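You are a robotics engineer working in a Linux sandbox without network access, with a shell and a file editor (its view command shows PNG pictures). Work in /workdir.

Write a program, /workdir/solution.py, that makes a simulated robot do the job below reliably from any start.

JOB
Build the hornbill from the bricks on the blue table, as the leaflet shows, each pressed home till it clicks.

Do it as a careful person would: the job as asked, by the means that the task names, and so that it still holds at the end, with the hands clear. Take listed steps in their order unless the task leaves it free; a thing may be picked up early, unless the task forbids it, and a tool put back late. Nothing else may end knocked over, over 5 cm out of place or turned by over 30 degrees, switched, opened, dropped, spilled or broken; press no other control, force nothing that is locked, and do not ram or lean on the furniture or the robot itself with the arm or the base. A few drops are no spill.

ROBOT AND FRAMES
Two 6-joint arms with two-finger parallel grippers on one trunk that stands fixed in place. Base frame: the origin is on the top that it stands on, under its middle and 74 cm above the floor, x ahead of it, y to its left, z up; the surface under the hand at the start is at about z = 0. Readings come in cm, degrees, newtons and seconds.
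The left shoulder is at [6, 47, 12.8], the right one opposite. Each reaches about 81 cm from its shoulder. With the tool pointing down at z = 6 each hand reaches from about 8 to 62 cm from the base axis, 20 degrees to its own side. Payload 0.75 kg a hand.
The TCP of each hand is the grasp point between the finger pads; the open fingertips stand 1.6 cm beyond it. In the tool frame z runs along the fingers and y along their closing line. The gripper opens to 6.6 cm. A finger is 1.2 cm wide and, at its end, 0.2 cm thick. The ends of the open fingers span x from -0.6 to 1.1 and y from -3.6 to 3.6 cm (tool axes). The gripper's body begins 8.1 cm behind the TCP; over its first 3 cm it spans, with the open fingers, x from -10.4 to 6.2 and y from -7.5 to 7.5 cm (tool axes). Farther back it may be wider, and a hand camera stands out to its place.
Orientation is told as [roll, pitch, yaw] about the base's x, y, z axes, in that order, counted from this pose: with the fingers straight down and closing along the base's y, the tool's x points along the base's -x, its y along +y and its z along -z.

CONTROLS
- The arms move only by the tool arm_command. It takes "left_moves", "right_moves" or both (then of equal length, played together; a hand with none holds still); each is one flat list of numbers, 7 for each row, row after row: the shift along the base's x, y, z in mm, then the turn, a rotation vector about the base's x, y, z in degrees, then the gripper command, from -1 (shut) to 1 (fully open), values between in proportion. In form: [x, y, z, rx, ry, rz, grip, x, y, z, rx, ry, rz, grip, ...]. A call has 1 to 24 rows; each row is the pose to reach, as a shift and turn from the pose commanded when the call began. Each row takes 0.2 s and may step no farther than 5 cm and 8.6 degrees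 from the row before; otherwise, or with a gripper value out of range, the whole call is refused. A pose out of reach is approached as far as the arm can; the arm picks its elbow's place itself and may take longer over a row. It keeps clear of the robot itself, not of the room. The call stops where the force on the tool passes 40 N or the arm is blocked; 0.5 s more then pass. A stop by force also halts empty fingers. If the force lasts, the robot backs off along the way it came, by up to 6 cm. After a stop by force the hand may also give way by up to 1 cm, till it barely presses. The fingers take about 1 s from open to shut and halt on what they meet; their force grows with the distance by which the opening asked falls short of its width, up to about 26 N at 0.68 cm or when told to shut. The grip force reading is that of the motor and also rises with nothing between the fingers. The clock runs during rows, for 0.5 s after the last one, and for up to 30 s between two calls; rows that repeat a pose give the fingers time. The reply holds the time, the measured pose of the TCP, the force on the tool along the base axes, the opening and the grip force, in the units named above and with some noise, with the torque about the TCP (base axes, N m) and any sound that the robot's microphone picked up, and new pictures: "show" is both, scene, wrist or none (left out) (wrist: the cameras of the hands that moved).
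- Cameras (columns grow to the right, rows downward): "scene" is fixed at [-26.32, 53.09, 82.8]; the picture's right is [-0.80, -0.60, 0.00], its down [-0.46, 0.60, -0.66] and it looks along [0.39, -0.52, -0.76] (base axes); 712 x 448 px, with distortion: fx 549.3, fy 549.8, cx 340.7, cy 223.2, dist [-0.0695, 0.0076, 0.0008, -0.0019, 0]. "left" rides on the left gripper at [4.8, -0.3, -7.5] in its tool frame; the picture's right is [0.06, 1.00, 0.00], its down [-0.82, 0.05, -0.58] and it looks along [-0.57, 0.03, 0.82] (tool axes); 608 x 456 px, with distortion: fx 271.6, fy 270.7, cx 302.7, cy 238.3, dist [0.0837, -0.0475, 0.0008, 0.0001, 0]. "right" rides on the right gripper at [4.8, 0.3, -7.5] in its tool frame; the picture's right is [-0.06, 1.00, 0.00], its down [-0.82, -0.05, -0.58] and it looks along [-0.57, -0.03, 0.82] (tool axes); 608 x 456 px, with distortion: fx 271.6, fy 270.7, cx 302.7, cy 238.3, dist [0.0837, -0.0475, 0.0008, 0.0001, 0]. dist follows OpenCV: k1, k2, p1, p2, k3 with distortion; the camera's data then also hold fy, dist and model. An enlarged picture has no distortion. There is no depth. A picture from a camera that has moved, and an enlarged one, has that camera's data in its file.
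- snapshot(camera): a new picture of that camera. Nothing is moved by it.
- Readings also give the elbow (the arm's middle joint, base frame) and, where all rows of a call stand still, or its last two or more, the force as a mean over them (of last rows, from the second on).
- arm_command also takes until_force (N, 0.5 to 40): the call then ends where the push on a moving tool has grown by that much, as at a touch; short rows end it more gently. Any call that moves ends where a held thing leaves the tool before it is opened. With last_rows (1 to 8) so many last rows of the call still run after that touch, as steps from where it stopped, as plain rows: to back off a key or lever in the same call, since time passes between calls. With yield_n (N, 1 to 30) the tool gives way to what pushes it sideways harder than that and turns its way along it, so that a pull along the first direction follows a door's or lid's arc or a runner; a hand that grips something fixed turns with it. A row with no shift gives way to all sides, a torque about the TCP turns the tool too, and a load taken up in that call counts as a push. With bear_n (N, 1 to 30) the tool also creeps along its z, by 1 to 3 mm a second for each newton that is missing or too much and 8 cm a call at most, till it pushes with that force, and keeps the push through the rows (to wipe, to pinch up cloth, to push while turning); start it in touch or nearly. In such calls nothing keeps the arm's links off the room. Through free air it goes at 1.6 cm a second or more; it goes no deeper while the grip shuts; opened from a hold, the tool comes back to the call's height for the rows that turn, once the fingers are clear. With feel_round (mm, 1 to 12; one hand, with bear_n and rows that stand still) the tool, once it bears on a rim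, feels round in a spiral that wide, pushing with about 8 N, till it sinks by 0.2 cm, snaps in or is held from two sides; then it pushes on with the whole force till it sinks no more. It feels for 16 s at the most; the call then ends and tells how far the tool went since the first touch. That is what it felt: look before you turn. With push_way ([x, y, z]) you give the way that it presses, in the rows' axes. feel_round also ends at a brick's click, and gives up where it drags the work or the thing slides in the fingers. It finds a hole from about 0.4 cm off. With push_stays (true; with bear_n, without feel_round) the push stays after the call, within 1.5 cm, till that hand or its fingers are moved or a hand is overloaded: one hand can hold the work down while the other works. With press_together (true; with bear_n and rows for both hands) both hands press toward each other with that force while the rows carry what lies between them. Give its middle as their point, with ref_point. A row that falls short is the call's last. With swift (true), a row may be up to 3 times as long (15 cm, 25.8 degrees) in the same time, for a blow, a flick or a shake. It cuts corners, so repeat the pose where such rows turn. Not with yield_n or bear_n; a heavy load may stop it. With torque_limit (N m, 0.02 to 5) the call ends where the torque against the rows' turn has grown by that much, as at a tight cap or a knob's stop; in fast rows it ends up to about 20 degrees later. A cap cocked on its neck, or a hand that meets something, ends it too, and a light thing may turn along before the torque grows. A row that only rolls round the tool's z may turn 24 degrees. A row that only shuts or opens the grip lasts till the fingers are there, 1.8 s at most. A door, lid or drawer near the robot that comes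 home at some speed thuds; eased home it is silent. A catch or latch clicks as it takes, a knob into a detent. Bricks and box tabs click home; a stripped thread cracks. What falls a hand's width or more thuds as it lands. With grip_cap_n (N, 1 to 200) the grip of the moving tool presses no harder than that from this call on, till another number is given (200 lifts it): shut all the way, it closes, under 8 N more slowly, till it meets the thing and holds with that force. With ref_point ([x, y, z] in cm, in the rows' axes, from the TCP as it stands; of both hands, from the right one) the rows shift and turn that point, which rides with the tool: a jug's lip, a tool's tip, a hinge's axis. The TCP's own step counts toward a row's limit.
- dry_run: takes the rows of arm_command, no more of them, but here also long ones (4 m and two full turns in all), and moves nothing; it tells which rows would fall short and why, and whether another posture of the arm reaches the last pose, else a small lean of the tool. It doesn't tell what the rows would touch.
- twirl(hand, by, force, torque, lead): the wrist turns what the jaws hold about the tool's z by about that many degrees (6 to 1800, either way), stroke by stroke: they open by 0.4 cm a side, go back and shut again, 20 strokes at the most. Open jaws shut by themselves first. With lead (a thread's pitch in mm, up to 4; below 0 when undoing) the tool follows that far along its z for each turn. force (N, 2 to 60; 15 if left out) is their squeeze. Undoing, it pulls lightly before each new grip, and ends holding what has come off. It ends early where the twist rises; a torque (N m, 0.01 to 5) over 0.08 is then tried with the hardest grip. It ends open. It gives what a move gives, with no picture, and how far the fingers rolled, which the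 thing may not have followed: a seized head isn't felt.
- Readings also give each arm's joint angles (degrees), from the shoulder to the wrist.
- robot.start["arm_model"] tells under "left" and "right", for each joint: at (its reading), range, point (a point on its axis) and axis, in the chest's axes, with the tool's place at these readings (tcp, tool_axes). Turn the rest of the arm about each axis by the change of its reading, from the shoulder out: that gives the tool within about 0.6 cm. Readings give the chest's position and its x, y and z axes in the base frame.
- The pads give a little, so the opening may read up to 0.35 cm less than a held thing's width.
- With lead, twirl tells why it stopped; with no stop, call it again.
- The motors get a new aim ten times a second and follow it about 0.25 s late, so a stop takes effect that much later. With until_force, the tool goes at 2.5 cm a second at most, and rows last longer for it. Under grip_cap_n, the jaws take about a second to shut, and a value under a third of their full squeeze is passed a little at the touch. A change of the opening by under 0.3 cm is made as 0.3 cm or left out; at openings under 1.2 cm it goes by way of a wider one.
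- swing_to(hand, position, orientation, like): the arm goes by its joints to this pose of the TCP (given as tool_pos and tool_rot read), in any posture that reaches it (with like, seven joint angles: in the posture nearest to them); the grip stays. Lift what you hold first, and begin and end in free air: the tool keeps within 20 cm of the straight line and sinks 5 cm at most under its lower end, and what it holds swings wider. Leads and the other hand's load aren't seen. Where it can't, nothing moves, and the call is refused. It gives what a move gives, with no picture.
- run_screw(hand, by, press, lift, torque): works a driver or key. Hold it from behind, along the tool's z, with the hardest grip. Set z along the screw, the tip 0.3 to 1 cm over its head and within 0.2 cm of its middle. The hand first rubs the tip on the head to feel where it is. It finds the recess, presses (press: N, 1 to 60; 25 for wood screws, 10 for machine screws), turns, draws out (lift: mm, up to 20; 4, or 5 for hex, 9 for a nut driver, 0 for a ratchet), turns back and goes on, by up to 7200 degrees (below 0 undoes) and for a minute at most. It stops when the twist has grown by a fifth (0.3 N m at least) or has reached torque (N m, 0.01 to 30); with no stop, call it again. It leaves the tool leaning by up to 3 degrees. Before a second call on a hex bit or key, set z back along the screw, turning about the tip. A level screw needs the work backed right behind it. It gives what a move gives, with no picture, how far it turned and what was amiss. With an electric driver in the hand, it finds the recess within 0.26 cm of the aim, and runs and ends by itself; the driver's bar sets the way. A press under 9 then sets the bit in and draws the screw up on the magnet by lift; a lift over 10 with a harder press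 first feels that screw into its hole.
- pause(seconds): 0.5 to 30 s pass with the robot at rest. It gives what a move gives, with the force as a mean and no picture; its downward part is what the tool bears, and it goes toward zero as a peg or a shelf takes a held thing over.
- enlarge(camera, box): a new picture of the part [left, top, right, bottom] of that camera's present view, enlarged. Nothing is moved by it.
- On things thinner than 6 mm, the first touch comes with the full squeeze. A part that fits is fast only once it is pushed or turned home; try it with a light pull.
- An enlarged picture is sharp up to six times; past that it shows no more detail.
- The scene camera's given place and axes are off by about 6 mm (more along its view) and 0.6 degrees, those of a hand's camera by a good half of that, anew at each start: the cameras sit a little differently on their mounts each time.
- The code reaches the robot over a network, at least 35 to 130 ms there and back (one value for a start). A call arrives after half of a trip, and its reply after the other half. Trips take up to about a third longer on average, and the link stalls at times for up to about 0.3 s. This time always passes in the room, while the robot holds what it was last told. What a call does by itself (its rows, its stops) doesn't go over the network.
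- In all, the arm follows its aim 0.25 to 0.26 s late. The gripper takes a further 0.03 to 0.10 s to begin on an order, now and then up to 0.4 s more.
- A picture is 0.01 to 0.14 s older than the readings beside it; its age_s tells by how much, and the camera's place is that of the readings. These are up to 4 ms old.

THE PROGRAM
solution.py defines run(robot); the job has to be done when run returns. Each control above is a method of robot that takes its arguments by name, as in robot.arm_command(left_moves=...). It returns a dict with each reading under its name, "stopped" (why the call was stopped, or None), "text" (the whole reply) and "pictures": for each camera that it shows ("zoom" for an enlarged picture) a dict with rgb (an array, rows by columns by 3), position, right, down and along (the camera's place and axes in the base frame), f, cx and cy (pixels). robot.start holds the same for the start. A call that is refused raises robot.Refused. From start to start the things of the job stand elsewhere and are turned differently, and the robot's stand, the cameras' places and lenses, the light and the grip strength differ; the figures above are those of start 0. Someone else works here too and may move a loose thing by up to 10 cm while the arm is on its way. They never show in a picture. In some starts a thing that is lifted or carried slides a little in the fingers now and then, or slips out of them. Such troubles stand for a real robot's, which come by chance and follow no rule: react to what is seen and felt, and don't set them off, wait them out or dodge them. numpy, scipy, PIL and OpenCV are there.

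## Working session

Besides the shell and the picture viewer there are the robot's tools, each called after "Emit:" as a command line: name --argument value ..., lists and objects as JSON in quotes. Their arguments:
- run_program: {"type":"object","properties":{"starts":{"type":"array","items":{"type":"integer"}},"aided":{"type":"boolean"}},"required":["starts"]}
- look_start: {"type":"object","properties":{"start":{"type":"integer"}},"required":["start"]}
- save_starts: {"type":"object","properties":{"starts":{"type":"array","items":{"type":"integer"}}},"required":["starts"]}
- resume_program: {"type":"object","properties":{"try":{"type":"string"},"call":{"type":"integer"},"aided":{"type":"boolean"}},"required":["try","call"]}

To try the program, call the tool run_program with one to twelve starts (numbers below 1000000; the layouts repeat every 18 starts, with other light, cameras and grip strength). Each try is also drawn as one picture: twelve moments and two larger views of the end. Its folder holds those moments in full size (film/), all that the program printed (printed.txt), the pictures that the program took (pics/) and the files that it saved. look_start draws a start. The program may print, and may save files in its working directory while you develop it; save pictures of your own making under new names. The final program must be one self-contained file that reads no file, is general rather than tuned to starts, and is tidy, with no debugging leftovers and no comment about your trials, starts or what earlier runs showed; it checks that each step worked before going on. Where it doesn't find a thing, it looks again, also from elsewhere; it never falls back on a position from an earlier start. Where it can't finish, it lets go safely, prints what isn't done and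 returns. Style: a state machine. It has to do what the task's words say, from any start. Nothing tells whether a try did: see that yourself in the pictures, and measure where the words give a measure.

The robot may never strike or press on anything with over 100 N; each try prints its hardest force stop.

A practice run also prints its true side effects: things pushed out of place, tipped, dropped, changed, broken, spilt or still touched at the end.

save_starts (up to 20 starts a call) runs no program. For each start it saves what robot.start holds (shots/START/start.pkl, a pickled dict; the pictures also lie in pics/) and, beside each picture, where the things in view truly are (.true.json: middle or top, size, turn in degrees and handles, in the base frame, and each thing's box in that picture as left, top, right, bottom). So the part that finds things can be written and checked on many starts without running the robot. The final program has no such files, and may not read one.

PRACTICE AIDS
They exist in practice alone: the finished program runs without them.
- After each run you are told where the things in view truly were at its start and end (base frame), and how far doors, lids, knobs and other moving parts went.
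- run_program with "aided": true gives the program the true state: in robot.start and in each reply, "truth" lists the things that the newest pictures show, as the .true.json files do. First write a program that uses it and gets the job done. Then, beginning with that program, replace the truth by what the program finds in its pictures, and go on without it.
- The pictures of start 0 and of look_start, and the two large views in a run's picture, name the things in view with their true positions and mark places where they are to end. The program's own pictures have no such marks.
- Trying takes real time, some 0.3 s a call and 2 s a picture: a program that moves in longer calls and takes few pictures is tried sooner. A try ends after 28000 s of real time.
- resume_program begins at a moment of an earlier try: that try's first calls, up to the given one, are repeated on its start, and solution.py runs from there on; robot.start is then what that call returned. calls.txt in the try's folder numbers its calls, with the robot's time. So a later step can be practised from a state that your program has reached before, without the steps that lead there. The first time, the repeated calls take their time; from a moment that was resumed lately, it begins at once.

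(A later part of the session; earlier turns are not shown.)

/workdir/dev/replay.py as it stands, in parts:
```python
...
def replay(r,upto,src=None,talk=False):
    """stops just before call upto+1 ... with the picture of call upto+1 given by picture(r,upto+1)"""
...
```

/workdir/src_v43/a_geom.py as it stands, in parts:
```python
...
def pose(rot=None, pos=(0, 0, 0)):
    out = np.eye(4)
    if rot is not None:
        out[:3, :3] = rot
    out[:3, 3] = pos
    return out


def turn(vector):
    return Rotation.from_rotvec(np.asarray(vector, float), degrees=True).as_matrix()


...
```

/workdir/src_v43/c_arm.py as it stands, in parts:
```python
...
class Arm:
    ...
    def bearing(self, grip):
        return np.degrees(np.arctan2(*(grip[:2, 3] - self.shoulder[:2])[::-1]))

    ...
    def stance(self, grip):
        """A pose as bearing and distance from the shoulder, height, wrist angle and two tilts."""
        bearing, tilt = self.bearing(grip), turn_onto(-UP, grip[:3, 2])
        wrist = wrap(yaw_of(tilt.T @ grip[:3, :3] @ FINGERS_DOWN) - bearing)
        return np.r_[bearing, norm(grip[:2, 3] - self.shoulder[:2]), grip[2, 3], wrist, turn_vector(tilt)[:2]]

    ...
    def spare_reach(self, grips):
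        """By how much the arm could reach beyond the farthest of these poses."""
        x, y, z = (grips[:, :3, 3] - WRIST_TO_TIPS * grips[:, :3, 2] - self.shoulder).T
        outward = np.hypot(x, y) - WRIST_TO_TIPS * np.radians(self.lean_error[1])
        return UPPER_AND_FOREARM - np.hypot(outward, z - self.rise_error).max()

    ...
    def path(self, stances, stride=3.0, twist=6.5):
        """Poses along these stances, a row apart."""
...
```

View /workdir/v/a.png

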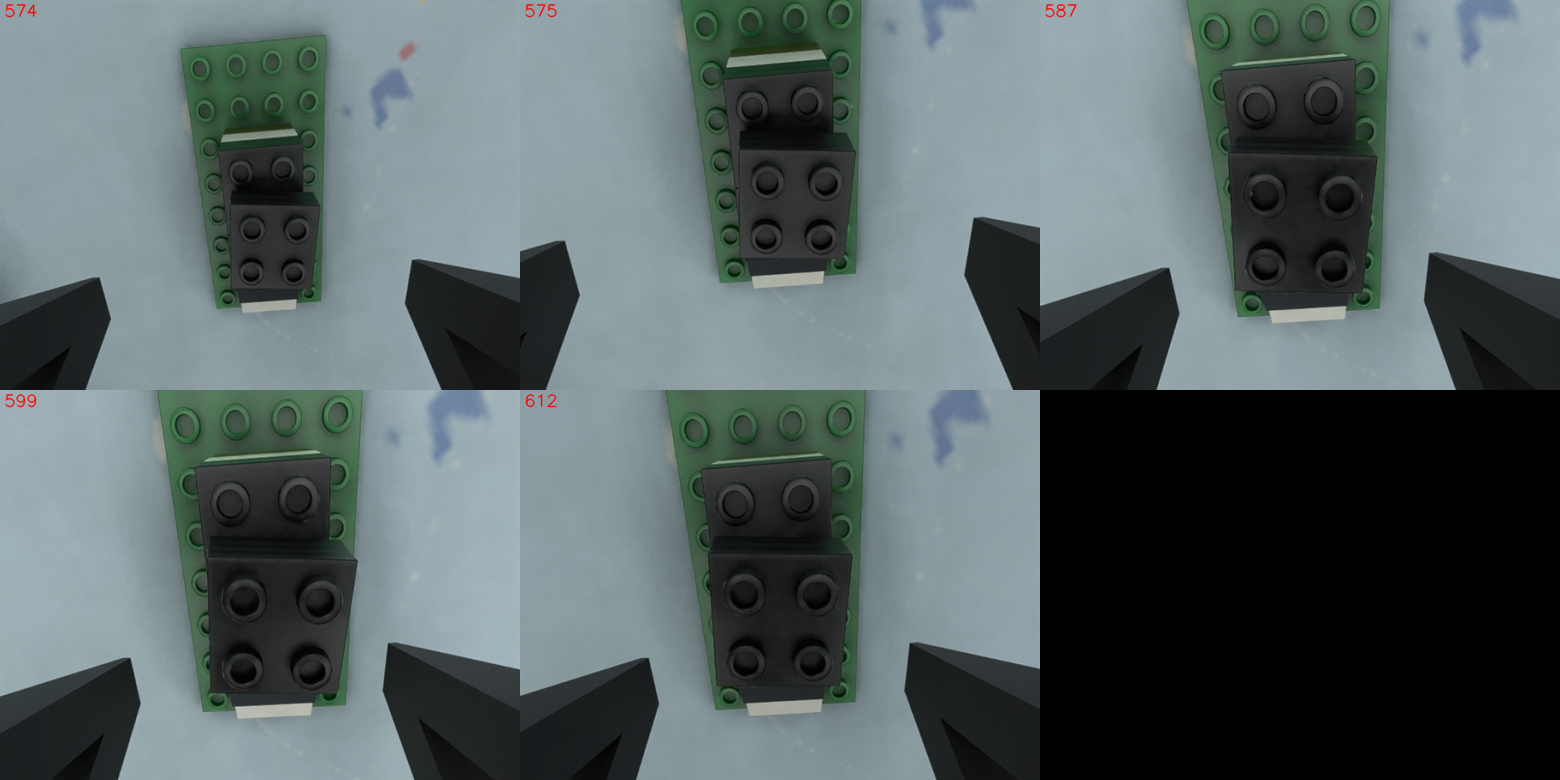

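```bash
cd /workdir && cat dev/x/h1.py | head -40; sed -n 1,303p src/e_plan.py
```

```text
import sys; sys.path.insert(0,'/workdir/dev')
from replay import *
g,b,fk=replay('39/148',429)
globals().update(g)
cam=b.eyes[b.arm]; view=cam.look(cam.WORK_BOX)
mount,screens=cam.mount,b.screens(view)
def draw(v,parts,place,screens,im=None,col=(0,0,255)):
    im=v.rgb[:,:,::-1].copy() if im is None else im
    pts,tg=visible_edges(v,parts,place,screens); s=edge_support(v,place,pts,tg)
    for p,q in zip(v.pixels(carry(place,pts)),s): cv2.circle(im,(int(p[0]*16),int(p[1]*16)),14,col if q<0.5 else (255,0,0),-1,cv2.LINE_AA,4)
    return im,len(s),s.sum()
ims=[]
im,n,s=draw(view,b.brick.kind.parts,mount@b.hold,screens); print('prior',n,s/n); ims.append(im)
for pitch in (0,-15,15,-30,30):
    guess=mount@pose(turn([0,pitch,0]))@b.hold
    support,place=track(view,b.brick.kind.parts,guess,0.9,(0.6,0.6,0.6,5,5,5),screens)
    im,n,s=draw(view,b.brick.kind.parts,place,screens); ims.append(im)
    print(pitch,round(support,2),n,round(s),step_between(b.hold,inverse(mount)@place))
cv2.imwrite('v/a.png',np.vstack([np.hstack(ims[:3]),np.hstack(ims[3:])]))


# ----------------------------------------------------------------------------
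# What stands where, and what room the hands have
# ----------------------------------------------------------------------------

GRIP_HEIGHT = 0.75        # of the fingertips over a brick's foot
CARRY_HEIGHT = 5.5        # of the fingertips over the table
LOOK_BACK, AIM_BACK = 8.0, 3.4            # the hand's distances from a brick for its first and second look
HOVER = 4.0               # of a brick over its seat
SPARE_REACH = 1.5         # nearer than this to full stretch an arm can't be relied on
DETOUR = 4.0              # the strain that is worth putting a brick down to take it anew


class Thing:
    """A part on the table. seen_by is the arm that measured it from near by, if one has."""

    def __init__(self, kind, place, seen_by=None):
        self.kind, self.place, self.seen_by = kind, place, seen_by
        self.visits = 0                    # how often a hand has come to measure it

    def distance_to(self, point):
        return norm(self.place[:2, 3] - point[:2])


def standing(kind, place):
    """The brick as it stands after it is let go at this place, if it falls onto its foot."""
    own = place @ kind.rest
    return Thing(kind.upright, flat_pose(*own[:2, 3], yaw_of(turn_onto(own[:3, 2], UP) @ own[:3, :3])))


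class Post:
    """An upright cylinder, for the parts of the robot that stand on the table."""

    def __init__(self, radius, top):
        self.radius, self.top = radius, top

    def distance(self, points):
        return np.maximum(np.hypot(points[..., 0], points[..., 1]) - self.radius, points[..., 2] - self.top)


def lattice(xs, ys, heights):
    return np.array([(x, y, -height) for x in xs for y in ys for height in heights], float)


def hand_points(gap):
    """Points all over the hand, in the grip's frame."""
    fingers = [lattice(np.linspace(-0.53 - 0.36 * h, 0.53 + 0.14 * h, 3), gap / 2 + np.array([0, 0.2 + 0.55 * h]), [h])
               for h in (0, 0.8, 1.6, 2.4, 3.4, 4.4)]
    fingers.append(lattice((-3.0, -0.7, 1.6), gap / 2 + np.array([0.6, 2.2, 3.8]), (5.5, 7, 8.5)))
    fingers = np.concatenate(fingers)
    return np.concatenate([fingers, fingers * (1, -1, 1),
                           lattice((3.5, 6.0), (-1.5, 1.5), (7.8, 11)),                     # camera
                           lattice((-4, -0.5, 3), np.linspace(-7.6, 7.6, 7), (9.7, 13)),    # rail
                           lattice((-11, -7.5), (-3, 3), (11, 15, 19)),                     # bracket
                           lattice((-4, 4), (-4, 4), (16, 20, 25))])                        # wrist


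HAND_BODY = hand_points(FULL_GAP)[hand_points(FULL_GAP)[:, 2] < -5]


def opening_for(kind, grip_on_brick):
    """The gap between the fingers with which they go down round a brick."""
    return min(FULL_GAP, np.ptp(kind.hull @ grip_on_brick[:3, 1]) + 2.0)


def backed(grip, distance):
    return grip @ pose(pos=(0, 0, -distance))


def hand_turn(yaw, pitch=0, roll=0):
    """The hand's axes; a pitch above zero lowers its camera."""
    return turn([0, 0, yaw]) @ FINGERS_DOWN @ turn([0, -pitch, 0]) @ turn([roll, 0, 0])


def squared(kind, hold):
    """The pose that a brick takes as the fingers shut on it: square to them and in their middle."""
    axes = (hold @ kind.rest)[:3, :3]
    across = axes[:, np.argmax(np.abs(axes[1]))]
    hold = pose(turn_onto(across * np.sign(across[1]), (0, 1, 0))) @ hold
    span = carry(hold, kind.hull)[:, 1]
    return pose(pos=(0, -(span.min() + span.max()) / 2, 0)) @ hold


def setting_down(kind, hold):
    """How awkward it is to set a held brick down as upright as can be, and the grip's pose for it (at yaw 0).

    The long brick can't be gripped by its ends, so from its side it is first stood on one.
    """
    top, options = kind.rest[:3, 0 if kind.long > 3 and abs(kind.rest[2, 1]) > 0.5 else 2], []
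    for pitch in range(-45, 69):
        grip = pose(hand_turn(0, pitch))
        leaning = angle_between((grip @ hold)[:3, :3] @ top, UP)
        foot = carry(grip @ hold, kind.hull)[:, 2].min()
        drop = max(0, foot + 1.0 - carry(grip, HAND_BODY)[:, 2].min())
        options.append((0.05 * max(0, leaning - 20) + 0.01 * leaning + 0.25 * drop, raised(grip, drop - foot)))
    return min(options, key=lambda option: option[0])


def grips_on_tipped(kind):
    """A tipped brick is best taken with the hand pitched the other way, so that it can be stood up."""
    grips, on_side = [], abs(kind.rest[2, 1]) > 0.5
    for axis, across in enumerate(kind.rest[:3, :3].T):
        if abs(across[2]) > 0.65 or (axis == 0 and (kind.long > 3 or (kind.sloped and not on_side))):
            continue
        spot, deeper = kind.middle, 0.5
        if kind.sloped and axis != 1:      # only its foot and its row of studs give a hold
            spot, deeper = carry(kind.rest, (0, 0, 0.55) if axis == 0 else (kind.solid.studs[0, 0], 0, 1.17)), 0.2
        for side, pitch, roll in product((-90, 90), (-38, -25, -10, 10, 25, 38, 48), (0, -14, 14)):
            grip = pose(hand_turn(np.degrees(np.arctan2(across[1], across[0])) + side, pitch, roll), spot)
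            grip = backed(grip, -np.clip(spot[2] - 0.9 - 0.02 * abs(roll), 0, deeper))
            righting = setting_down(kind, squared(kind, inverse(grip)))[0]
            grips.append((righting + 0.005 * abs(pitch) + 0.15 * abs(roll), grip))
    return grips


@cache
def grips_on(kind):
    """The ways to take a brick, as (awkwardness, pose of the grip in the brick's frame)."""
    if kind.upright is not kind:
        return grips_on_tipped(kind)
    grips = []
    for yaw in (0, 180) if kind.long > 3 else (0, 90, 180, 270):
        endwise = yaw % 180 == 90 and kind.period != 90
        spot = (0, 0, 0.3 if kind.sloped else GRIP_HEIGHT) if endwise else (kind.grip, 0, GRIP_HEIGHT)
        for pitch, roll in product((0, -15, 15, -28, 28, -40, 40), (0,) if endwise else (0, -14, 14)):
            awkward = 0.04 * abs(pitch) + 1.5 * (abs(pitch) > 30) + 0.15 * abs(roll) + endwise * (4.0 if kind.sloped else 1.0)
            grips.append((awkward, pose(hand_turn(yaw, pitch, roll), spot + 0.15 * UP * bool(roll))))
    return grips


def faces_camera(hold):
    """Whether a held brick has its +x end toward the hand's camera, and so hides more of its seat."""
    return hold[0, 0] > 0


def holds_for(step, hold):
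    """A held brick's poses in the grip's frame, one for each way round that it can go onto its seat."""
    for twin in step.kind.twins():
        grip = inverse(hold @ twin)
        along, height = grip[0, 3] - step.kind.grip, grip[2, 3]
        least, most = (-0.4, 0.4 if step.kind.long == 3 else 0.55) if step.beside else (-0.6, 0.6)
        square = abs(grip[1, 1]) > 0.99 and angle_between(grip[:3, 2], -UP) < 10
        if square and least < along < most and 0.35 < height < 1.3:
            yield hold @ twin


class Table:
    """What is known of the things on the table."""

    def __init__(self, arms):
        self.arms = arms
        self.bricks, self.model, self.leaflet = [], None, None
        self.built = 0
        self.refused = []                  # (arm, pose) to which no way was found
        self.posts = [(Post(4.5, 13), np.eye(4), 0.0), (Post(2.5, 99), np.eye(4), 0.0)]
        self.posts += [(Post(radius, top), flat_pose(*arm.shoulder[:2], 0), 0.0)
                       for arm in arms for radius, top in ((8.3, 13), (10.0, 0.5))]

    def obstacles(self, without=None, built=None):
        """Each as (shape, pose, margin). built below zero leaves the model out."""
        built = self.built if built is None else built
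        found = self.posts + [(brick.kind.solid, brick.place @ brick.kind.rest, 0.25)
                              for brick in self.bricks if brick is not without]
        if self.leaflet is not None:
            found.append((LEAFLET, self.leaflet, 1.0))
        if self.model and built >= 0:
            found += [(solid, self.model.place @ seat, 0.4) for solid, seat in MODELS[built].parts]
        return found

    def is_built_in(self, kind, place):
        """Whether a brick at this place would be inside the model: then it is one of the model's own."""
        middle = carry(inverse(self.model.place) @ place, kind.middle)
        return any(solid.distance(carry(inverse(seat), middle)) < 0.25 for solid, seat in self.model.kind.parts[1:])

    @staticmethod
    def room(grips, points, obstacles):
        """For each pose of the grip, the least room that these points of the hand have."""
        spots = points @ grips[:, :3, :3].transpose(0, 2, 1) + grips[:, None, :3, 3]
        room = np.full(len(grips), 9.0)
        for shape, place, margin in obstacles:
            near = np.linalg.norm(grips[:, :2, 3] - place[:2, 3], axis=1) < (45 if shape is LEAFLET else 28)
            if near.any():
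                room[near] = np.minimum(room[near], shape.distance(carry(inverse(place), spots[near])).min(1) - margin)
        return room

    def strain(self, arm, grips, gap, obstacles):
        """How tight these poses are for the arm: 0 if they are easy, infinite if it can't take them."""
        grips = np.array(grips)
        spare, wrist = arm.spare_reach(grips), abs(arm.stance(grips[0])[3])
        outward = grips[0, :2, 2] @ unit(grips[0, :2, 3] - arm.shoulder[:2])      # this straightens the wrist
        if spare < SPARE_REACH or wrist > WRIST_LIMIT or outward > 0.5 or carry(grips[0], HAND_BODY)[:, 2].min() < 0.5:
            return np.inf
        if any(other is arm and np.abs((grips - goal) * (10, 10, 10, 1)).max((1, 2)).min() < 2 for other, goal in self.refused):
            return np.inf
        room = self.room(grips, hand_points(gap), obstacles).min()
        if room < -1.0:
            return np.inf
        return 0.6 * max(0, 2 - room) + 5 * max(0, 0.2 - room) + 0.7 * max(0, 5 - spare) + 0.04 * max(0, wrist - 145)

    def seating(self, arm, step, hold):
        """The strain of putting a held brick onto its seat, and the hold that does it best."""
        options = [(np.inf, None)]
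        for twin in holds_for(step, hold):
            grip = self.model.place @ step.seat @ inverse(twin)
            grips = [raised(grip, height) for height in (0, 2, HOVER)]
            poor_view = faces_camera(twin) * (5.0 if step.kind is YELLOW_SLOPE else 0 if step is STEPS[0] else 2.0)
            options.append((self.strain(arm, grips, 4.4, self.obstacles(built=-1)) + poor_view, twin))
        return min(options, key=lambda option: option[0])

    def easiest_seating(self, step):
        """The least strain with which a step can be done at all, and the arm for it."""
        holds = [inverse(on_brick) for awkward, on_brick in grips_on(step.kind) if not awkward]
        return min(((self.seating(arm, step, hold)[0], arm) for arm in self.arms for hold in holds), key=lambda o: o[0])

    def pickings(self, brick, step=None, built=None, plain=False):
        """The ways to pick a brick up, as (cost, arm, grip); dearer if it can't go on to the step's seat."""
        obstacles, options = self.obstacles(brick, built), []
        least = min(self.easiest_seating(step)[0], 99) if step else 0
        for arm in self.arms:
            if brick.distance_to(arm.shoulder) > 70:
                continue
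            for awkward, on_brick in grips_on(brick.kind):
                if plain and awkward > 0:
                    continue
                grip = brick.place @ on_brick
                grips = [backed(grip, distance) for distance in (0, 2, 4, 6, LOOK_BACK)]
                cost = awkward + self.strain(arm, grips, opening_for(brick.kind, on_brick), obstacles)
                if step and cost < np.inf:
                    cost += min(DETOUR, self.seating(arm, step, inverse(on_brick))[0] - least)
                if cost < np.inf:
                    options.append((cost, arm, grip))
        return sorted(options, key=lambda option: option[0])

    def resting_grip(self, arm, kind, hold, taboo):
        """Where this arm can let go of a held brick so that it can be taken from there to its seat."""
        step = next(step for step in STEPS[self.built:] if step.kind is kind.upright)
        taker = self.easiest_seating(step)[1]
        spots = np.array([(x, y, 0) for x in np.arange(8, 52, 1.5) for y in np.arange(-42, 42.1, 1.5)])

        def beyond(point, distance):
            return np.linalg.norm(spots[:, :2] - point[:2], axis=1) - distance

        limits = [np.full(len(spots), 3.0 if kind.upright is kind else 6.0), beyond(np.zeros(2), 14),
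                  beyond(self.model.place[:, 3], 11.5 if self.model.seen_by else 20)]
        limits += [beyond(brick.place[:, 3], 0.5 + kind.radius + brick.kind.radius) for brick in self.bricks]
        limits += [beyond(thing.place[:, 3], 4) for thing in taboo]
        limits += [-beyond(other.shoulder, 57) for other in (arm, taker)]
        limits += [beyond(other.shoulder, 21) for other in self.arms]
        if self.leaflet is not None:
            limits.append(LEAFLET.distance(carry(inverse(self.leaflet), spots)) - 7)
        merit = np.min(limits, 0) - 0.02 * beyond(arm.pose[:, 3], 0) - 0.02 * beyond(self.model.place[:, 3], 0)
        obstacles, options, low = self.obstacles(), [(np.inf, None)], setting_down(kind, hold)[1]
        for _ in range(12):
            spot = spots[np.argmax(merit)]
            merit[beyond(spot, 2.5) < 0] = -np.inf
            for yaw in range(0, 360, 20):
                grip = flat_pose(*spot[:2], yaw) @ low
                grips = [grip, raised(grip, 2.5), *(backed(grip, distance) for distance in (2, 4, 6))]
                cost = self.strain(arm, grips, opening_for(kind, inverse(hold)), obstacles)
                cost += 0.002 * abs(arm.stance(grip)[3] - arm.stance(arm.pose)[3])
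                cost += 3 * max(0, 0.5 - self.room(grip[None], carry(hold, kind.hull), obstacles)[0])
                if cost < options[0][0]:
                    onward = self.pickings(standing(kind, grip @ hold), step, STEPS.index(step), plain=True)
                    options.append((cost + (onward[0][0] if onward else 9), grip))
                    options.sort(key=lambda option: option[0])
            if options[0][0] < 1.5:
                break
        note("spot cost", options[0][0])  # dev
        return options[0][1]

    def way(self, arm, goal, load=()):
        """Stances by which the arm gets to the goal with room to spare, with these points as its load."""
        a, b = arm.stance(arm.pose), arm.stance(goal)
        points, obstacles = np.concatenate([hand_points(arm.opening), np.reshape(load, (-1, 3))]), self.obstacles()

        def moved(stance, height, least=0, most=99):
            stance = np.r_[stance[0], np.clip(stance[1], least, most), max(stance[2], height), stance[3:]]
            return arm.within_reach(stance, SPARE_REACH)

        ways = [[]] if norm(goal[:3, 3] - arm.pose[:3, 3]) < 12 else []
        for height, radius in sorted(((h, r) for h in (CARRY_HEIGHT, 9, 13, 18, 24, 30) for r in (99, 44, 36, 28, 21)),
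                                     key=lambda hr: 1.5 * hr[0] + max(0, a[1] - hr[1]) + max(0, b[1] - hr[1])):
            ways.append([moved(a, min(height, 13)), moved(a, height, 21, radius),
                         moved(b, height, 21, radius), moved(b, min(height, 13))])
        tight = []
        for via in ways:
            grips = np.array([arm.pose] + arm.path([a, *via, b], 1.5, 10))
            if arm.spare_reach(grips[1:]) < min(SPARE_REACH, arm.spare_reach(grips[[0, -1]])) - 0.3:
                continue
            room, wanted = self.room(grips, points, obstacles), np.full(len(grips), 1.8)
            for end in (0, -1):
                wanted = np.minimum(wanted, room[end] + 0.3 * np.linalg.norm(grips[:, :3, 3] - grips[end, :3, 3], axis=1))
            lack, checks = (wanted - room).max(), grips[::-(len(grips) // 20 + 1)][::-1]
            if lack < 0.2 and arm.can_take(checks):
                return via
            if lack >= 0.2 and room.min() > min(0, room[0], room[-1]) - 0.5:
                tight.append((lack, via, checks))
        for _, via, checks in sorted(tight, key=lambda option: option[0])[:6]:
            if arm.can_take(checks):
                return via
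        self.refused.append((arm, goal))
        raise Halted("there is no clear way")
```

```bash
cd /workdir && cat dev/replay.py; cat src/c_arm.py
```

```text
"""replay(run, upto): run that try's own solution.py on its recorded replies; returns (globals, builder, last view pictures)"""
import glob,pickle,sys,os,cv2,numpy as np
np.set_printoptions(precision=2, suppress=True, linewidth=170)
class Stop(BaseException): pass
def rundir(r):
    a=str(r).split('/'); return glob.glob(f'/workdir/runs/{int(a[0]):03d}_start'+(a[1] if len(a)>1 else '*'))[0]
def load(r):
    d=rundir(r); start,calls=pickle.load(open(d+'/calls.pkl','rb'))
    files=[f for f in sorted(glob.glob(d+'/pics/*.png'),key=lambda f:int(os.path.basename(f).split('_')[0])) if not os.path.basename(f).startswith('000')]
    k=0; pic={}
    for n,(name,kw,rep) in enumerate(calls,1):
        for p in rep['pictures']: pic[n]=files[k]; k+=1
    return start,calls,pic
class Fake:
    class Refused(Exception): pass
    def __init__(s,r,upto):
        s.start,s.calls,s.pic=load(r); s.n=0; s.upto=upto
    def __getattr__(s,name):
        def call(**k):
            if s.n>=s.upto or s.n>=len(s.calls): raise Stop
            nm,kw,rep=s.calls[s.n]; s.n+=1
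            assert nm==name,(s.n,nm,name)
            for p in rep['pictures']: rep['pictures'][p]['rgb']=cv2.imread(s.pic[s.n])[:,:,::-1].copy()
            return rep
        return call
def replay(r,upto,src=None,talk=False):
    """stops just before call upto+1 ... with the picture of call upto+1 given by picture(r,upto+1)"""
    g={}; code=open(src or rundir(r)+'/solution.py').read().split('# ---- dev only')[0]
    exec(compile(code,'sol','exec'),g); fk=Fake(r,upto)
    g['note']=(lambda *a: print(fk.n,*[np.round(x,2) if isinstance(x,(np.ndarray,float)) else x for x in a])) if talk else (lambda *a:None)
    full=open(src or rundir(r)+'/solution.py').read()
    if '# fake slips' in full: exec(full[full.index('SEED,K0='):],g)
    b=g['Builder'](fk)
    try: b.run()
    except Stop: pass
    fk.upto=10**9
    return g,b,fk
def current(b,g):
    """a builder of the present src with the state of b"""
    h={}; exec(compile(''.join(open(f).read() for f in sorted(glob.glob('/workdir/src/*.py'))),'new','exec'),h)
    h['note']=lambda *a: print('   ',b.robot.n,*[np.round(x,2) if isinstance(x,(np.ndarray,float)) else x for x in a])
    n=h['Builder'](b.robot); who={None:None,b.scene:n.scene,**dict(zip(b.arms,n.arms))}
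    def kind(k):
        if k in g['MODELS']: return h['MODELS'][g['MODELS'].index(k)]
        u=h['BRICKS'][g['BRICKS'].index(k.upright)]; return u if k.upright is k else u.tipped()[k.upright.tipped().index(k)]
    def thing(t): return None if t is None else h['Thing'](kind(t.kind),t.place,who[t.seen_by])
    for a,o in zip(n.arms,b.arms): a.__dict__.update(o.__dict__); n.eyes[a].mount=b.eyes[o].mount
    n.scene.first.pose=b.scene.first.pose; t,o=n.table,b.table
    t.bricks,t.model,t.leaflet,t.built=[thing(x) for x in o.bricks],thing(o.model),o.leaflet,o.built
    n.arm=who[b.arm]; n.brick=t.bricks[o.bricks.index(b.brick)] if b.brick in o.bricks else thing(b.brick)
    n.grip,n.hold,n.miss,n.surveyed=b.grip,b.hold,b.miss,b.surveyed
    return h,n
if __name__=='__main__':   # pictures of calls: replay.py run out cols width call call ...
    _,_,pic=load(sys.argv[1]); ims=[]; cols,w=int(sys.argv[3]),int(sys.argv[4])
    ns=[]
    for a in sys.argv[5:]:
        if '-' in a: lo,hi=map(int,a.split('-')); ns+=[n for n in pic if lo<=n<=hi]
        else: ns.append(int(a))
    for n in ns:
        im=cv2.imread(pic[n]); im=cv2.resize(im,(w,w*3//4),interpolation=cv2.INTER_AREA); cv2.putText(im,str(n),(4,16),0,0.55,(0,0,255),1,cv2.LINE_AA); ims.append(im)
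    while len(ims)%cols: ims.append(np.zeros_like(ims[0]))
    cv2.imwrite(sys.argv[2],np.vstack([np.hstack(ims[i:i+cols]) for i in range(0,len(ims),cols)]))


# ----------------------------------------------------------------------------
# The arms. All poses are those of the grip: the point between the fingertips.
# ----------------------------------------------------------------------------

TIPS = pose(pos=(0.3, 0, 1.6))                               # the grip in the tool's frame
FULL_GAP = 6.6
JOINTS = [0, 1, 3, 4, 5, 6]
DEAD_BAND = np.array([0.4, 0.7, 0.5, 0.4, 0.5, 0.85])        # degrees that a joint trails its command
GIVE = np.array([0, 0.23, 0.24, 0, 0, 0])                    # degrees that it yields per N m
UPPER_AND_FOREARM, WRIST_TO_TIPS, WRIST_LIMIT = 60.2, 21.6, 168.0


class Halted(Exception):
    """A move ended early: the arm met something, or the brick left the fingers."""


def nudged(a, step):
    """The pose shifted and turned by a step of six numbers in the base's axes."""
    return pose(turn(step[3:]) @ a[:3, :3], a[:3, 3] + step[:3])


def step_between(a, b):
    return np.r_[b[:3, 3] - a[:3, 3], turn_vector(b[:3, :3] @ a[:3, :3].T)]


def raised(a, height):
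    return pose(pos=(0, 0, height)) @ a


class Arm:
    """One arm with its gripper. It commands each joint ahead by that joint's dead band."""

    def __init__(self, robot, side):
        self.robot, self.side = robot, side
        model = robot.start["arm_model"][side]
        chest = pose(Rotation.from_matrix(np.transpose(robot.start["chest axes"])).as_matrix(),
                     robot.start["chest position"])
        self.zero = np.array(model["at"])[JOINTS]
        self.pivots = carry(chest, model["point"])[JOINTS]
        self.axes = unit(np.array(model["axis"])[JOINTS]) @ chest[:3, :3].T
        axes = Rotation.from_matrix(np.transpose(model["tool_axes"])).as_matrix()
        self.home = chest @ pose(axes, model["tcp"]) @ TIPS
        self.shoulder = self.pivots[1]
        self.lean_error, self.rise_error, self.errors_seen = np.zeros(3), 0.0, []
        self.clicks = 0                    # heard during its moves, less the pops of bricks that came loose again
        self.stops = 0                     # moves that were stopped since it last took a brick
        self.read(robot.start)
        self.aim = self.pose               # where the command brings the grip if nothing is in the way
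        self.lead = np.zeros(6)            # how far the command is ahead of the aim, joint by joint
        self.opening = FULL_GAP

    def read(self, reply):
        side = self.side
        rot = Rotation.from_euler("xyz", reply[side + "_tool_rot"], degrees=True).as_matrix()
        self.pose = self.corrected(pose(rot @ FINGERS_DOWN, reply[side + "_tool_pos"]) @ TIPS)
        self.joints = np.array(reply[side + "_joint angles"])[JOINTS]
        self.gap = reply[side + "_finger_gap"]
        self.force = np.array(reply[side + "_wrist_force"])
        sounds = str(reply.get("heard"))
        self.clicks += sounds.count("click") - sounds.count("pop")

    def bearing(self, grip):
        return np.degrees(np.arctan2(*(grip[:2, 3] - self.shoulder[:2])[::-1]))

    def corrected(self, grip, way=1):
        """A pose as the motors read it, put right by what the camera has shown (way -1: back)."""
        return nudged(grip, way * np.r_[0, 0, self.rise_error, turn([0, 0, self.bearing(grip)]) @ self.lean_error])

    def level_by(self, place):
        """Correct the readings so that a thing seen at this place stands level on the table, if it may."""
        tilt = turn_onto(place[:3, 2], UP)
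        height = (self.pose[:3, 3] + tilt @ (place[:3, 3] - self.pose[:3, 3]))[2]
        errors = np.r_[self.lean_error + turn([0, 0, -self.bearing(self.pose)]) @ turn_vector(tilt), self.rise_error - height]
        odd = errors - np.median(self.errors_seen or [errors], 0)
        if norm(odd[:3]) > 3 or abs(odd[3]) > 0.8:
            return
        self.errors_seen.append(errors)
        self.lean_error, self.rise_error = errors[:3], errors[3]
        step = np.r_[0, 0, -height, turn_vector(tilt)]
        self.pose, self.aim = nudged(self.pose, step), nudged(self.aim, step)

    def forward(self, joints):
        """The grip's pose at these joint angles, and its step for a degree of each joint."""
        chain, pivots, axes = np.eye(4), [], []
        for axis, pivot, rot in zip(self.axes, self.pivots, turn(self.axes * (joints - self.zero)[:, None])):
            pivots.append(carry(chain, pivot))
            axes.append(chain[:3, :3] @ axis)
            chain = chain @ pose(rot, pivot - rot @ pivot)
        grip = chain @ self.home
        return grip, np.r_[np.radians(np.cross(axes, grip[:3, 3] - pivots)).T, np.transpose(axes)]

    def solve(self, goal, joints):
        for _ in range(4):
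            grip, rates = self.forward(joints)
            change = np.linalg.solve(rates.T @ rates + 1e-5 * np.eye(6), rates.T @ step_between(grip, goal))
            joints = joints + np.clip(change, -15, 15)
        return joints, rates

    def stance(self, grip):
        """A pose as bearing and distance from the shoulder, height, wrist angle and two tilts."""
        bearing, tilt = self.bearing(grip), turn_onto(-UP, grip[:3, 2])
        wrist = wrap(yaw_of(tilt.T @ grip[:3, :3] @ FINGERS_DOWN) - bearing)
        return np.r_[bearing, norm(grip[:2, 3] - self.shoulder[:2]), grip[2, 3], wrist, turn_vector(tilt)[:2]]

    def pose_of(self, stance):
        bearing, distance, height, wrist, *tilt = stance
        x, y = self.shoulder[:2] + distance * turn([0, 0, bearing])[:2, 0]
        return pose(turn([*tilt, 0]) @ turn([0, 0, bearing + wrist]) @ FINGERS_DOWN, (x, y, height))

    def spare_reach(self, grips):
        """By how much the arm could reach beyond the farthest of these poses."""
        x, y, z = (grips[:, :3, 3] - WRIST_TO_TIPS * grips[:, :3, 2] - self.shoulder).T
        outward = np.hypot(x, y) - WRIST_TO_TIPS * np.radians(self.lean_error[1])
        return UPPER_AND_FOREARM - np.hypot(outward, z - self.rise_error).max()

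    def within_reach(self, stance, spare):
        """The stance, drawn in as far as it takes to have so much reach to spare."""
        return stance - np.eye(6)[1] * 1.3 * max(0, spare - self.spare_reach(self.pose_of(stance)[None]))

    def can_take(self, grips):
        """Whether the robot's own check lets the arm go to these poses, one after the other."""
        start, rows = self.corrected(self.aim, -1) @ inverse(TIPS), []
        yaw = self.stance(self.aim)[[0, 3]].sum()
        for grip in grips:
            step = step_between(start, self.corrected(grip, -1) @ inverse(TIPS))
            wanted = self.stance(grip)[[0, 3]].sum() - yaw
            ways = [step[3:] + laps * 360 * unit(step[3:]) for laps in (0, -1)]
            rows += [*10 * step[:3], *min(ways, key=lambda way: norm(way - wanted * UP)), 1.0]
        try:
            return "short" not in self.robot.dry_run(**{self.side + "_moves": rows})["text"]
        except self.robot.Refused:
            return False

    def path(self, stances, stride=3.0, twist=6.5):
        """Poses along these stances, a row apart."""
        poses = []
        for a, b in zip(stances, stances[1:]):
            change = b - a
            length = norm([np.radians(change[0]) * max(a[1], b[1]), *change[1:3]])
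            angle = abs(change[0] + change[3]) + norm(change[4:])
            count = int(np.ceil(max(length / stride, angle / twist, 1e-3)))
            poses += [self.pose_of(a + change * k / count) for k in range(1, count + 1)]
        return poses

    def believe(self, share=1.0, drift=np.zeros(6)):
        """Take this share of the last miss, less a drift after it, as lasting: the next move makes up for it."""
        self.aim = nudged(self.aim, (step_between(self.aim, self.pose) - drift) * share)

    def follow(self, poses, opening=None, pushes=None):
        """Go through these poses, a row each, pushing down by so many newtons."""
        self.opening = self.opening if opening is None else opening
        start = self.corrected(self.aim, -1)
        joints, rates = self.solve(start, self.joints)
        rows = [(nudged(start, rates @ self.lead), self.aim)]
        for aim, push in zip(poses, pushes or [None] * len(poses)):
            goal, before = self.corrected(aim, -1), joints
            joints, rates = self.solve(goal, joints)
            if push is None:
                self.lead = np.clip(self.lead + 8 * (joints - before), -DEAD_BAND, DEAD_BAND)
            else:
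                self.lead = -GIVE * np.degrees(rates[2]) * push / 100
            last = rows[-1][0]
            step = step_between(last, nudged(goal, rates @ self.lead))
            count = int(max(norm(step[:3]) / 4.6, norm(step[3:]) / 8.3)) + 1
            rows += [(nudged(last, step * k / count), aim) for k in range(1, count + 1)]
        while len(rows) > 1:
            tools = [command @ inverse(TIPS) for command, _ in rows[:22]]
            moves = [[*step_between(tools[0], tool) * [10, 10, 10, 1, 1, 1], 2 * self.opening / FULL_GAP - 1]
                     for tool in tools[1:]]
            reply = self.robot.arm_command(**{self.side + "_moves": np.ravel(moves).tolist()})
            self.read(reply)
            rows = rows[len(moves):]
            self.aim = rows[0][1]
            miss = step_between(self.aim, self.pose)
            if reply["stopped"] or norm(miss[:3]) > 3.0 or norm(miss[3:]) > 10:
                self.aim, self.lead = self.pose, np.zeros(6)
                self.stops += bool(reply["stopped"])
                raise Halted(reply["stopped"] or "the arm fell short")

    def go(self, goal, via=(), stride=3.0, opening=None):
        self.believe()
        self.follow(self.path([self.stance(self.pose), *via, self.stance(goal)], stride), opening)

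    def rise(self, height, stride=3.0):
        self.go(self.pose_of(self.within_reach(self.stance(raised(self.pose, height)), 0.5)), stride=stride)

    def set_fingers(self, opening):
        self.follow([self.aim] * 2, opening)

    def push(self, goal, before, force):
        """Change the downward push toward the goal; slowly, since a jerk makes bricks pop loose."""
        pushes = np.linspace(before, force, int(abs(force - before) / 2) + 2)[1:]
        self.follow([goal] * len(pushes), pushes=list(pushes))

    def ease(self):
        """Stop pushing: command the grip to where it is."""
        self.follow([self.pose] * 2, pushes=[0, 0])

    def stroke(self, goal, away=np.zeros(3), depth=0.0):
        """Back off, come down onto the goal with every joint on the move, and go on down by depth.

        Joints that all arrive from a known side stop much more exactly than after a small correction.
        """
        rates = self.solve(self.corrected(goal, -1), self.joints)[1]
        down = np.linalg.solve(rates, np.r_[-1.2 * UP, 0, 0, 0])
        change = down + np.linalg.solve(rates, np.r_[-away, 0, 0, 0])
        way = np.sign(np.where(np.abs(change) > 0.15, change, down))
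        way[0] = np.sign(change[0]) if abs(change[0]) > 0.15 else 1
        way[3] = np.sign(rates[:3, 0] @ rates[:3, 3]) * way[0]
        way[5] = 1
        back = -rates @ (way * np.maximum(np.abs(change), (0.4, 0.35, 0.35, 0.4, 0.35, 0.8)))
        start = nudged(goal, back)
        poses = [raised(self.aim, 0.6)] if self.aim[2, 3] < goal[2, 3] + 0.6 else []
        poses += self.path([self.stance((poses or [self.aim])[0]), self.stance(start)], 1.2) + [start]
        poses += [nudged(goal, back * share) for share in (0.78, 0.58, 0.4, 0.25, 0.13, 0.05, 0)]
        poses += [raised(goal, -depth * share) for share in (0.33, 0.67, 1) if depth]
        self.follow(poses)
```

```bash
cd /workdir && cat > dev/x/v1.py <<'E'
import sys; sys.path.insert(0,'/workdir/dev')
from replay import *
g,b,fk=replay('43/133',614)
globals().update(g)
arm=b.arm; print(arm.stance(b.facing), arm.stance(arm.pose), b.table.refused, b.table.model.place[:3,3])
across=turn([0, 0, arm.bearing(b.facing)])[:, 1]
spot=pose(b.facing[:3,:3], b.table.model.place[:3,3])@pose(pos=(3,0,-16))
print(arm.stance(spot), arm.spare_reach(spot[None]))
E
python dev/x/v1.py; echo; python dev/sum.py 43 135 | tail -2 | cut -c1-900; python dev/sum.py 43 131 | tail -2 | cut -c1-900
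```

```text
[ 68.64  40.16  15.78 167.83   1.68  -0.58] [ 68.64  40.16  15.78 167.83   1.68  -0.58] [(<Arm object at 0x7fe9890ec550>, array([[ 0.55,  0.83,  0.01, 20.61],
       [ 0.83, -0.55,  0.03, -9.6 ],
       [ 0.03, -0.01, -1.  , 15.78],
       [ 0.  ,  0.  ,  0.  ,  1.  ]]))] [ 20.53 -10.04  -0.03]
[ 67.65  42.16  16.05 168.83   1.68  -0.58] 11.141743145359733

[538] step 8: <yel2x3s/R 2.11> app gr fit HALT@559(fake slip: the held thing left the tool) DROP@559 vm view_seat look_round app gr fit... pr. H0.67/-0.57 NOCLICK TAMP@599 click30 H0.80/-0.05
[608] step 9: <red2x2s/L 4.80> app gr PUT@625 <red2x2s/R 2.07> app gr fit HALT@658(fake slip: the held thing left the tool) DROP@658 vm view_seat look_round SURV@668
[265] step 5: <bla2x2b/L 0.99> app gr fit... pr click15. H0.91/-0.05 TAMP@295 click30 H0.91/0.01
[304] step 6: <bla2x2s/L 0.77> gr app gr PUT@338 app gr fit. HALT@367(fake slip: the held thing left the tool) DROP@367 vm view_seat look_round SURV@378 <bla2x2b/R 1.62> app SURV@599 app SURV@620 app SURV@640 app SURV@659 app SURV@678 app SURV@697 app SURV@716 app SURV@735 app SURV@755 app SURV@774 app SURV@793 app SURV@812 app SURV@831 app SURV@850
```

```bash
cd /workdir && awk '$1>=650 && $1<=690' runs/043_start135/log.txt | cut -c1-170 | head -50; python dev/replay.py 043/135 v/a.png 3 520 654-672 2>&1 | tail -3
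```

```text
 650   gap 3.03
 652   hold 0.89 [0.00 -0.01 0.02 -0.03 -0.08 0.05] [-0.24 0.01 0.60]
 652 state deliver right 8
 652 state fit_on right 8
 657 FAKE 8 [0.03 0.18 4.39] [-1.97 -2.74 -0.44]
 658 HALT fake slip: the held thing left the tool
 658 state dropped right 8
 660 state view_model right 8
 663 seen right green base plate [0.00 0.00 0.00] 0.63 [36.93 -8.93 -0.02] 124.87 0.61
 663 learn green base plate [0.16 -0.11 -0.07] lean [0.54 -0.72 0.00] -0.00
 663 state view_seat right 8
 664   ON SEAT 0.51 [12.07 -4.32 8.73] [3.94 13.83 1.03]
 664 state look_round right 8
 666 seen right brown 2x4 brick [0.00 0.00 0.00] 0.08 [56.60 1.60 -0.18] 41.96 0.31
 667 seen right white 2x2 slope [0.00 0.00 0.00] 0.24 [54.85 -13.06 0.28] 166.69 5.07
 668 seen right red 2x2 slope [0.00 0.00 0.00] 0.27 [42.19 -7.55 -1.34] -75.86 8.23
 668 state survey right 8
 674 seen scene white 2x2 slope [0.00 0.00 0.00] 0.11 [28.54 37.59 -0.57] 30.23 0.36
 675 seen scene black 2x2 slope [0.00 0.00 0.00] 0.22 [55.61 -5.94 0.53] 13.52 1.33
 676 seen scene red 2x2 slope [0.00 0.00 0.00] 0.18 [55.95 -8.23 -1.13] 26.94 6.59
 682 seen scene white 2x2 slope [0.00 0.00 0.00] 0.11 [28.53 37.22 -0.02] 26.58 1.78
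 683 seen scene black 2x2 slope [0.00 0.00 0.00] 0.23 [55.24 -6.01 0.68] 15.52 0.08
 684 seen scene red 2x2 slope [0.00 0.00 0.00] 0.18 [56.30 -8.04 -1.79] 26.12 6.66
 689 seen right black 2x2 slope [0.00 0.00 0.00] 0.23 [61.44 -3.56 -0.67] 117.60 0.94
 690 seen right black 2x2 slope [0.00 0.00 0.00] 0.09 [4.34 -3.07 0.33] -32.75 0.16
```

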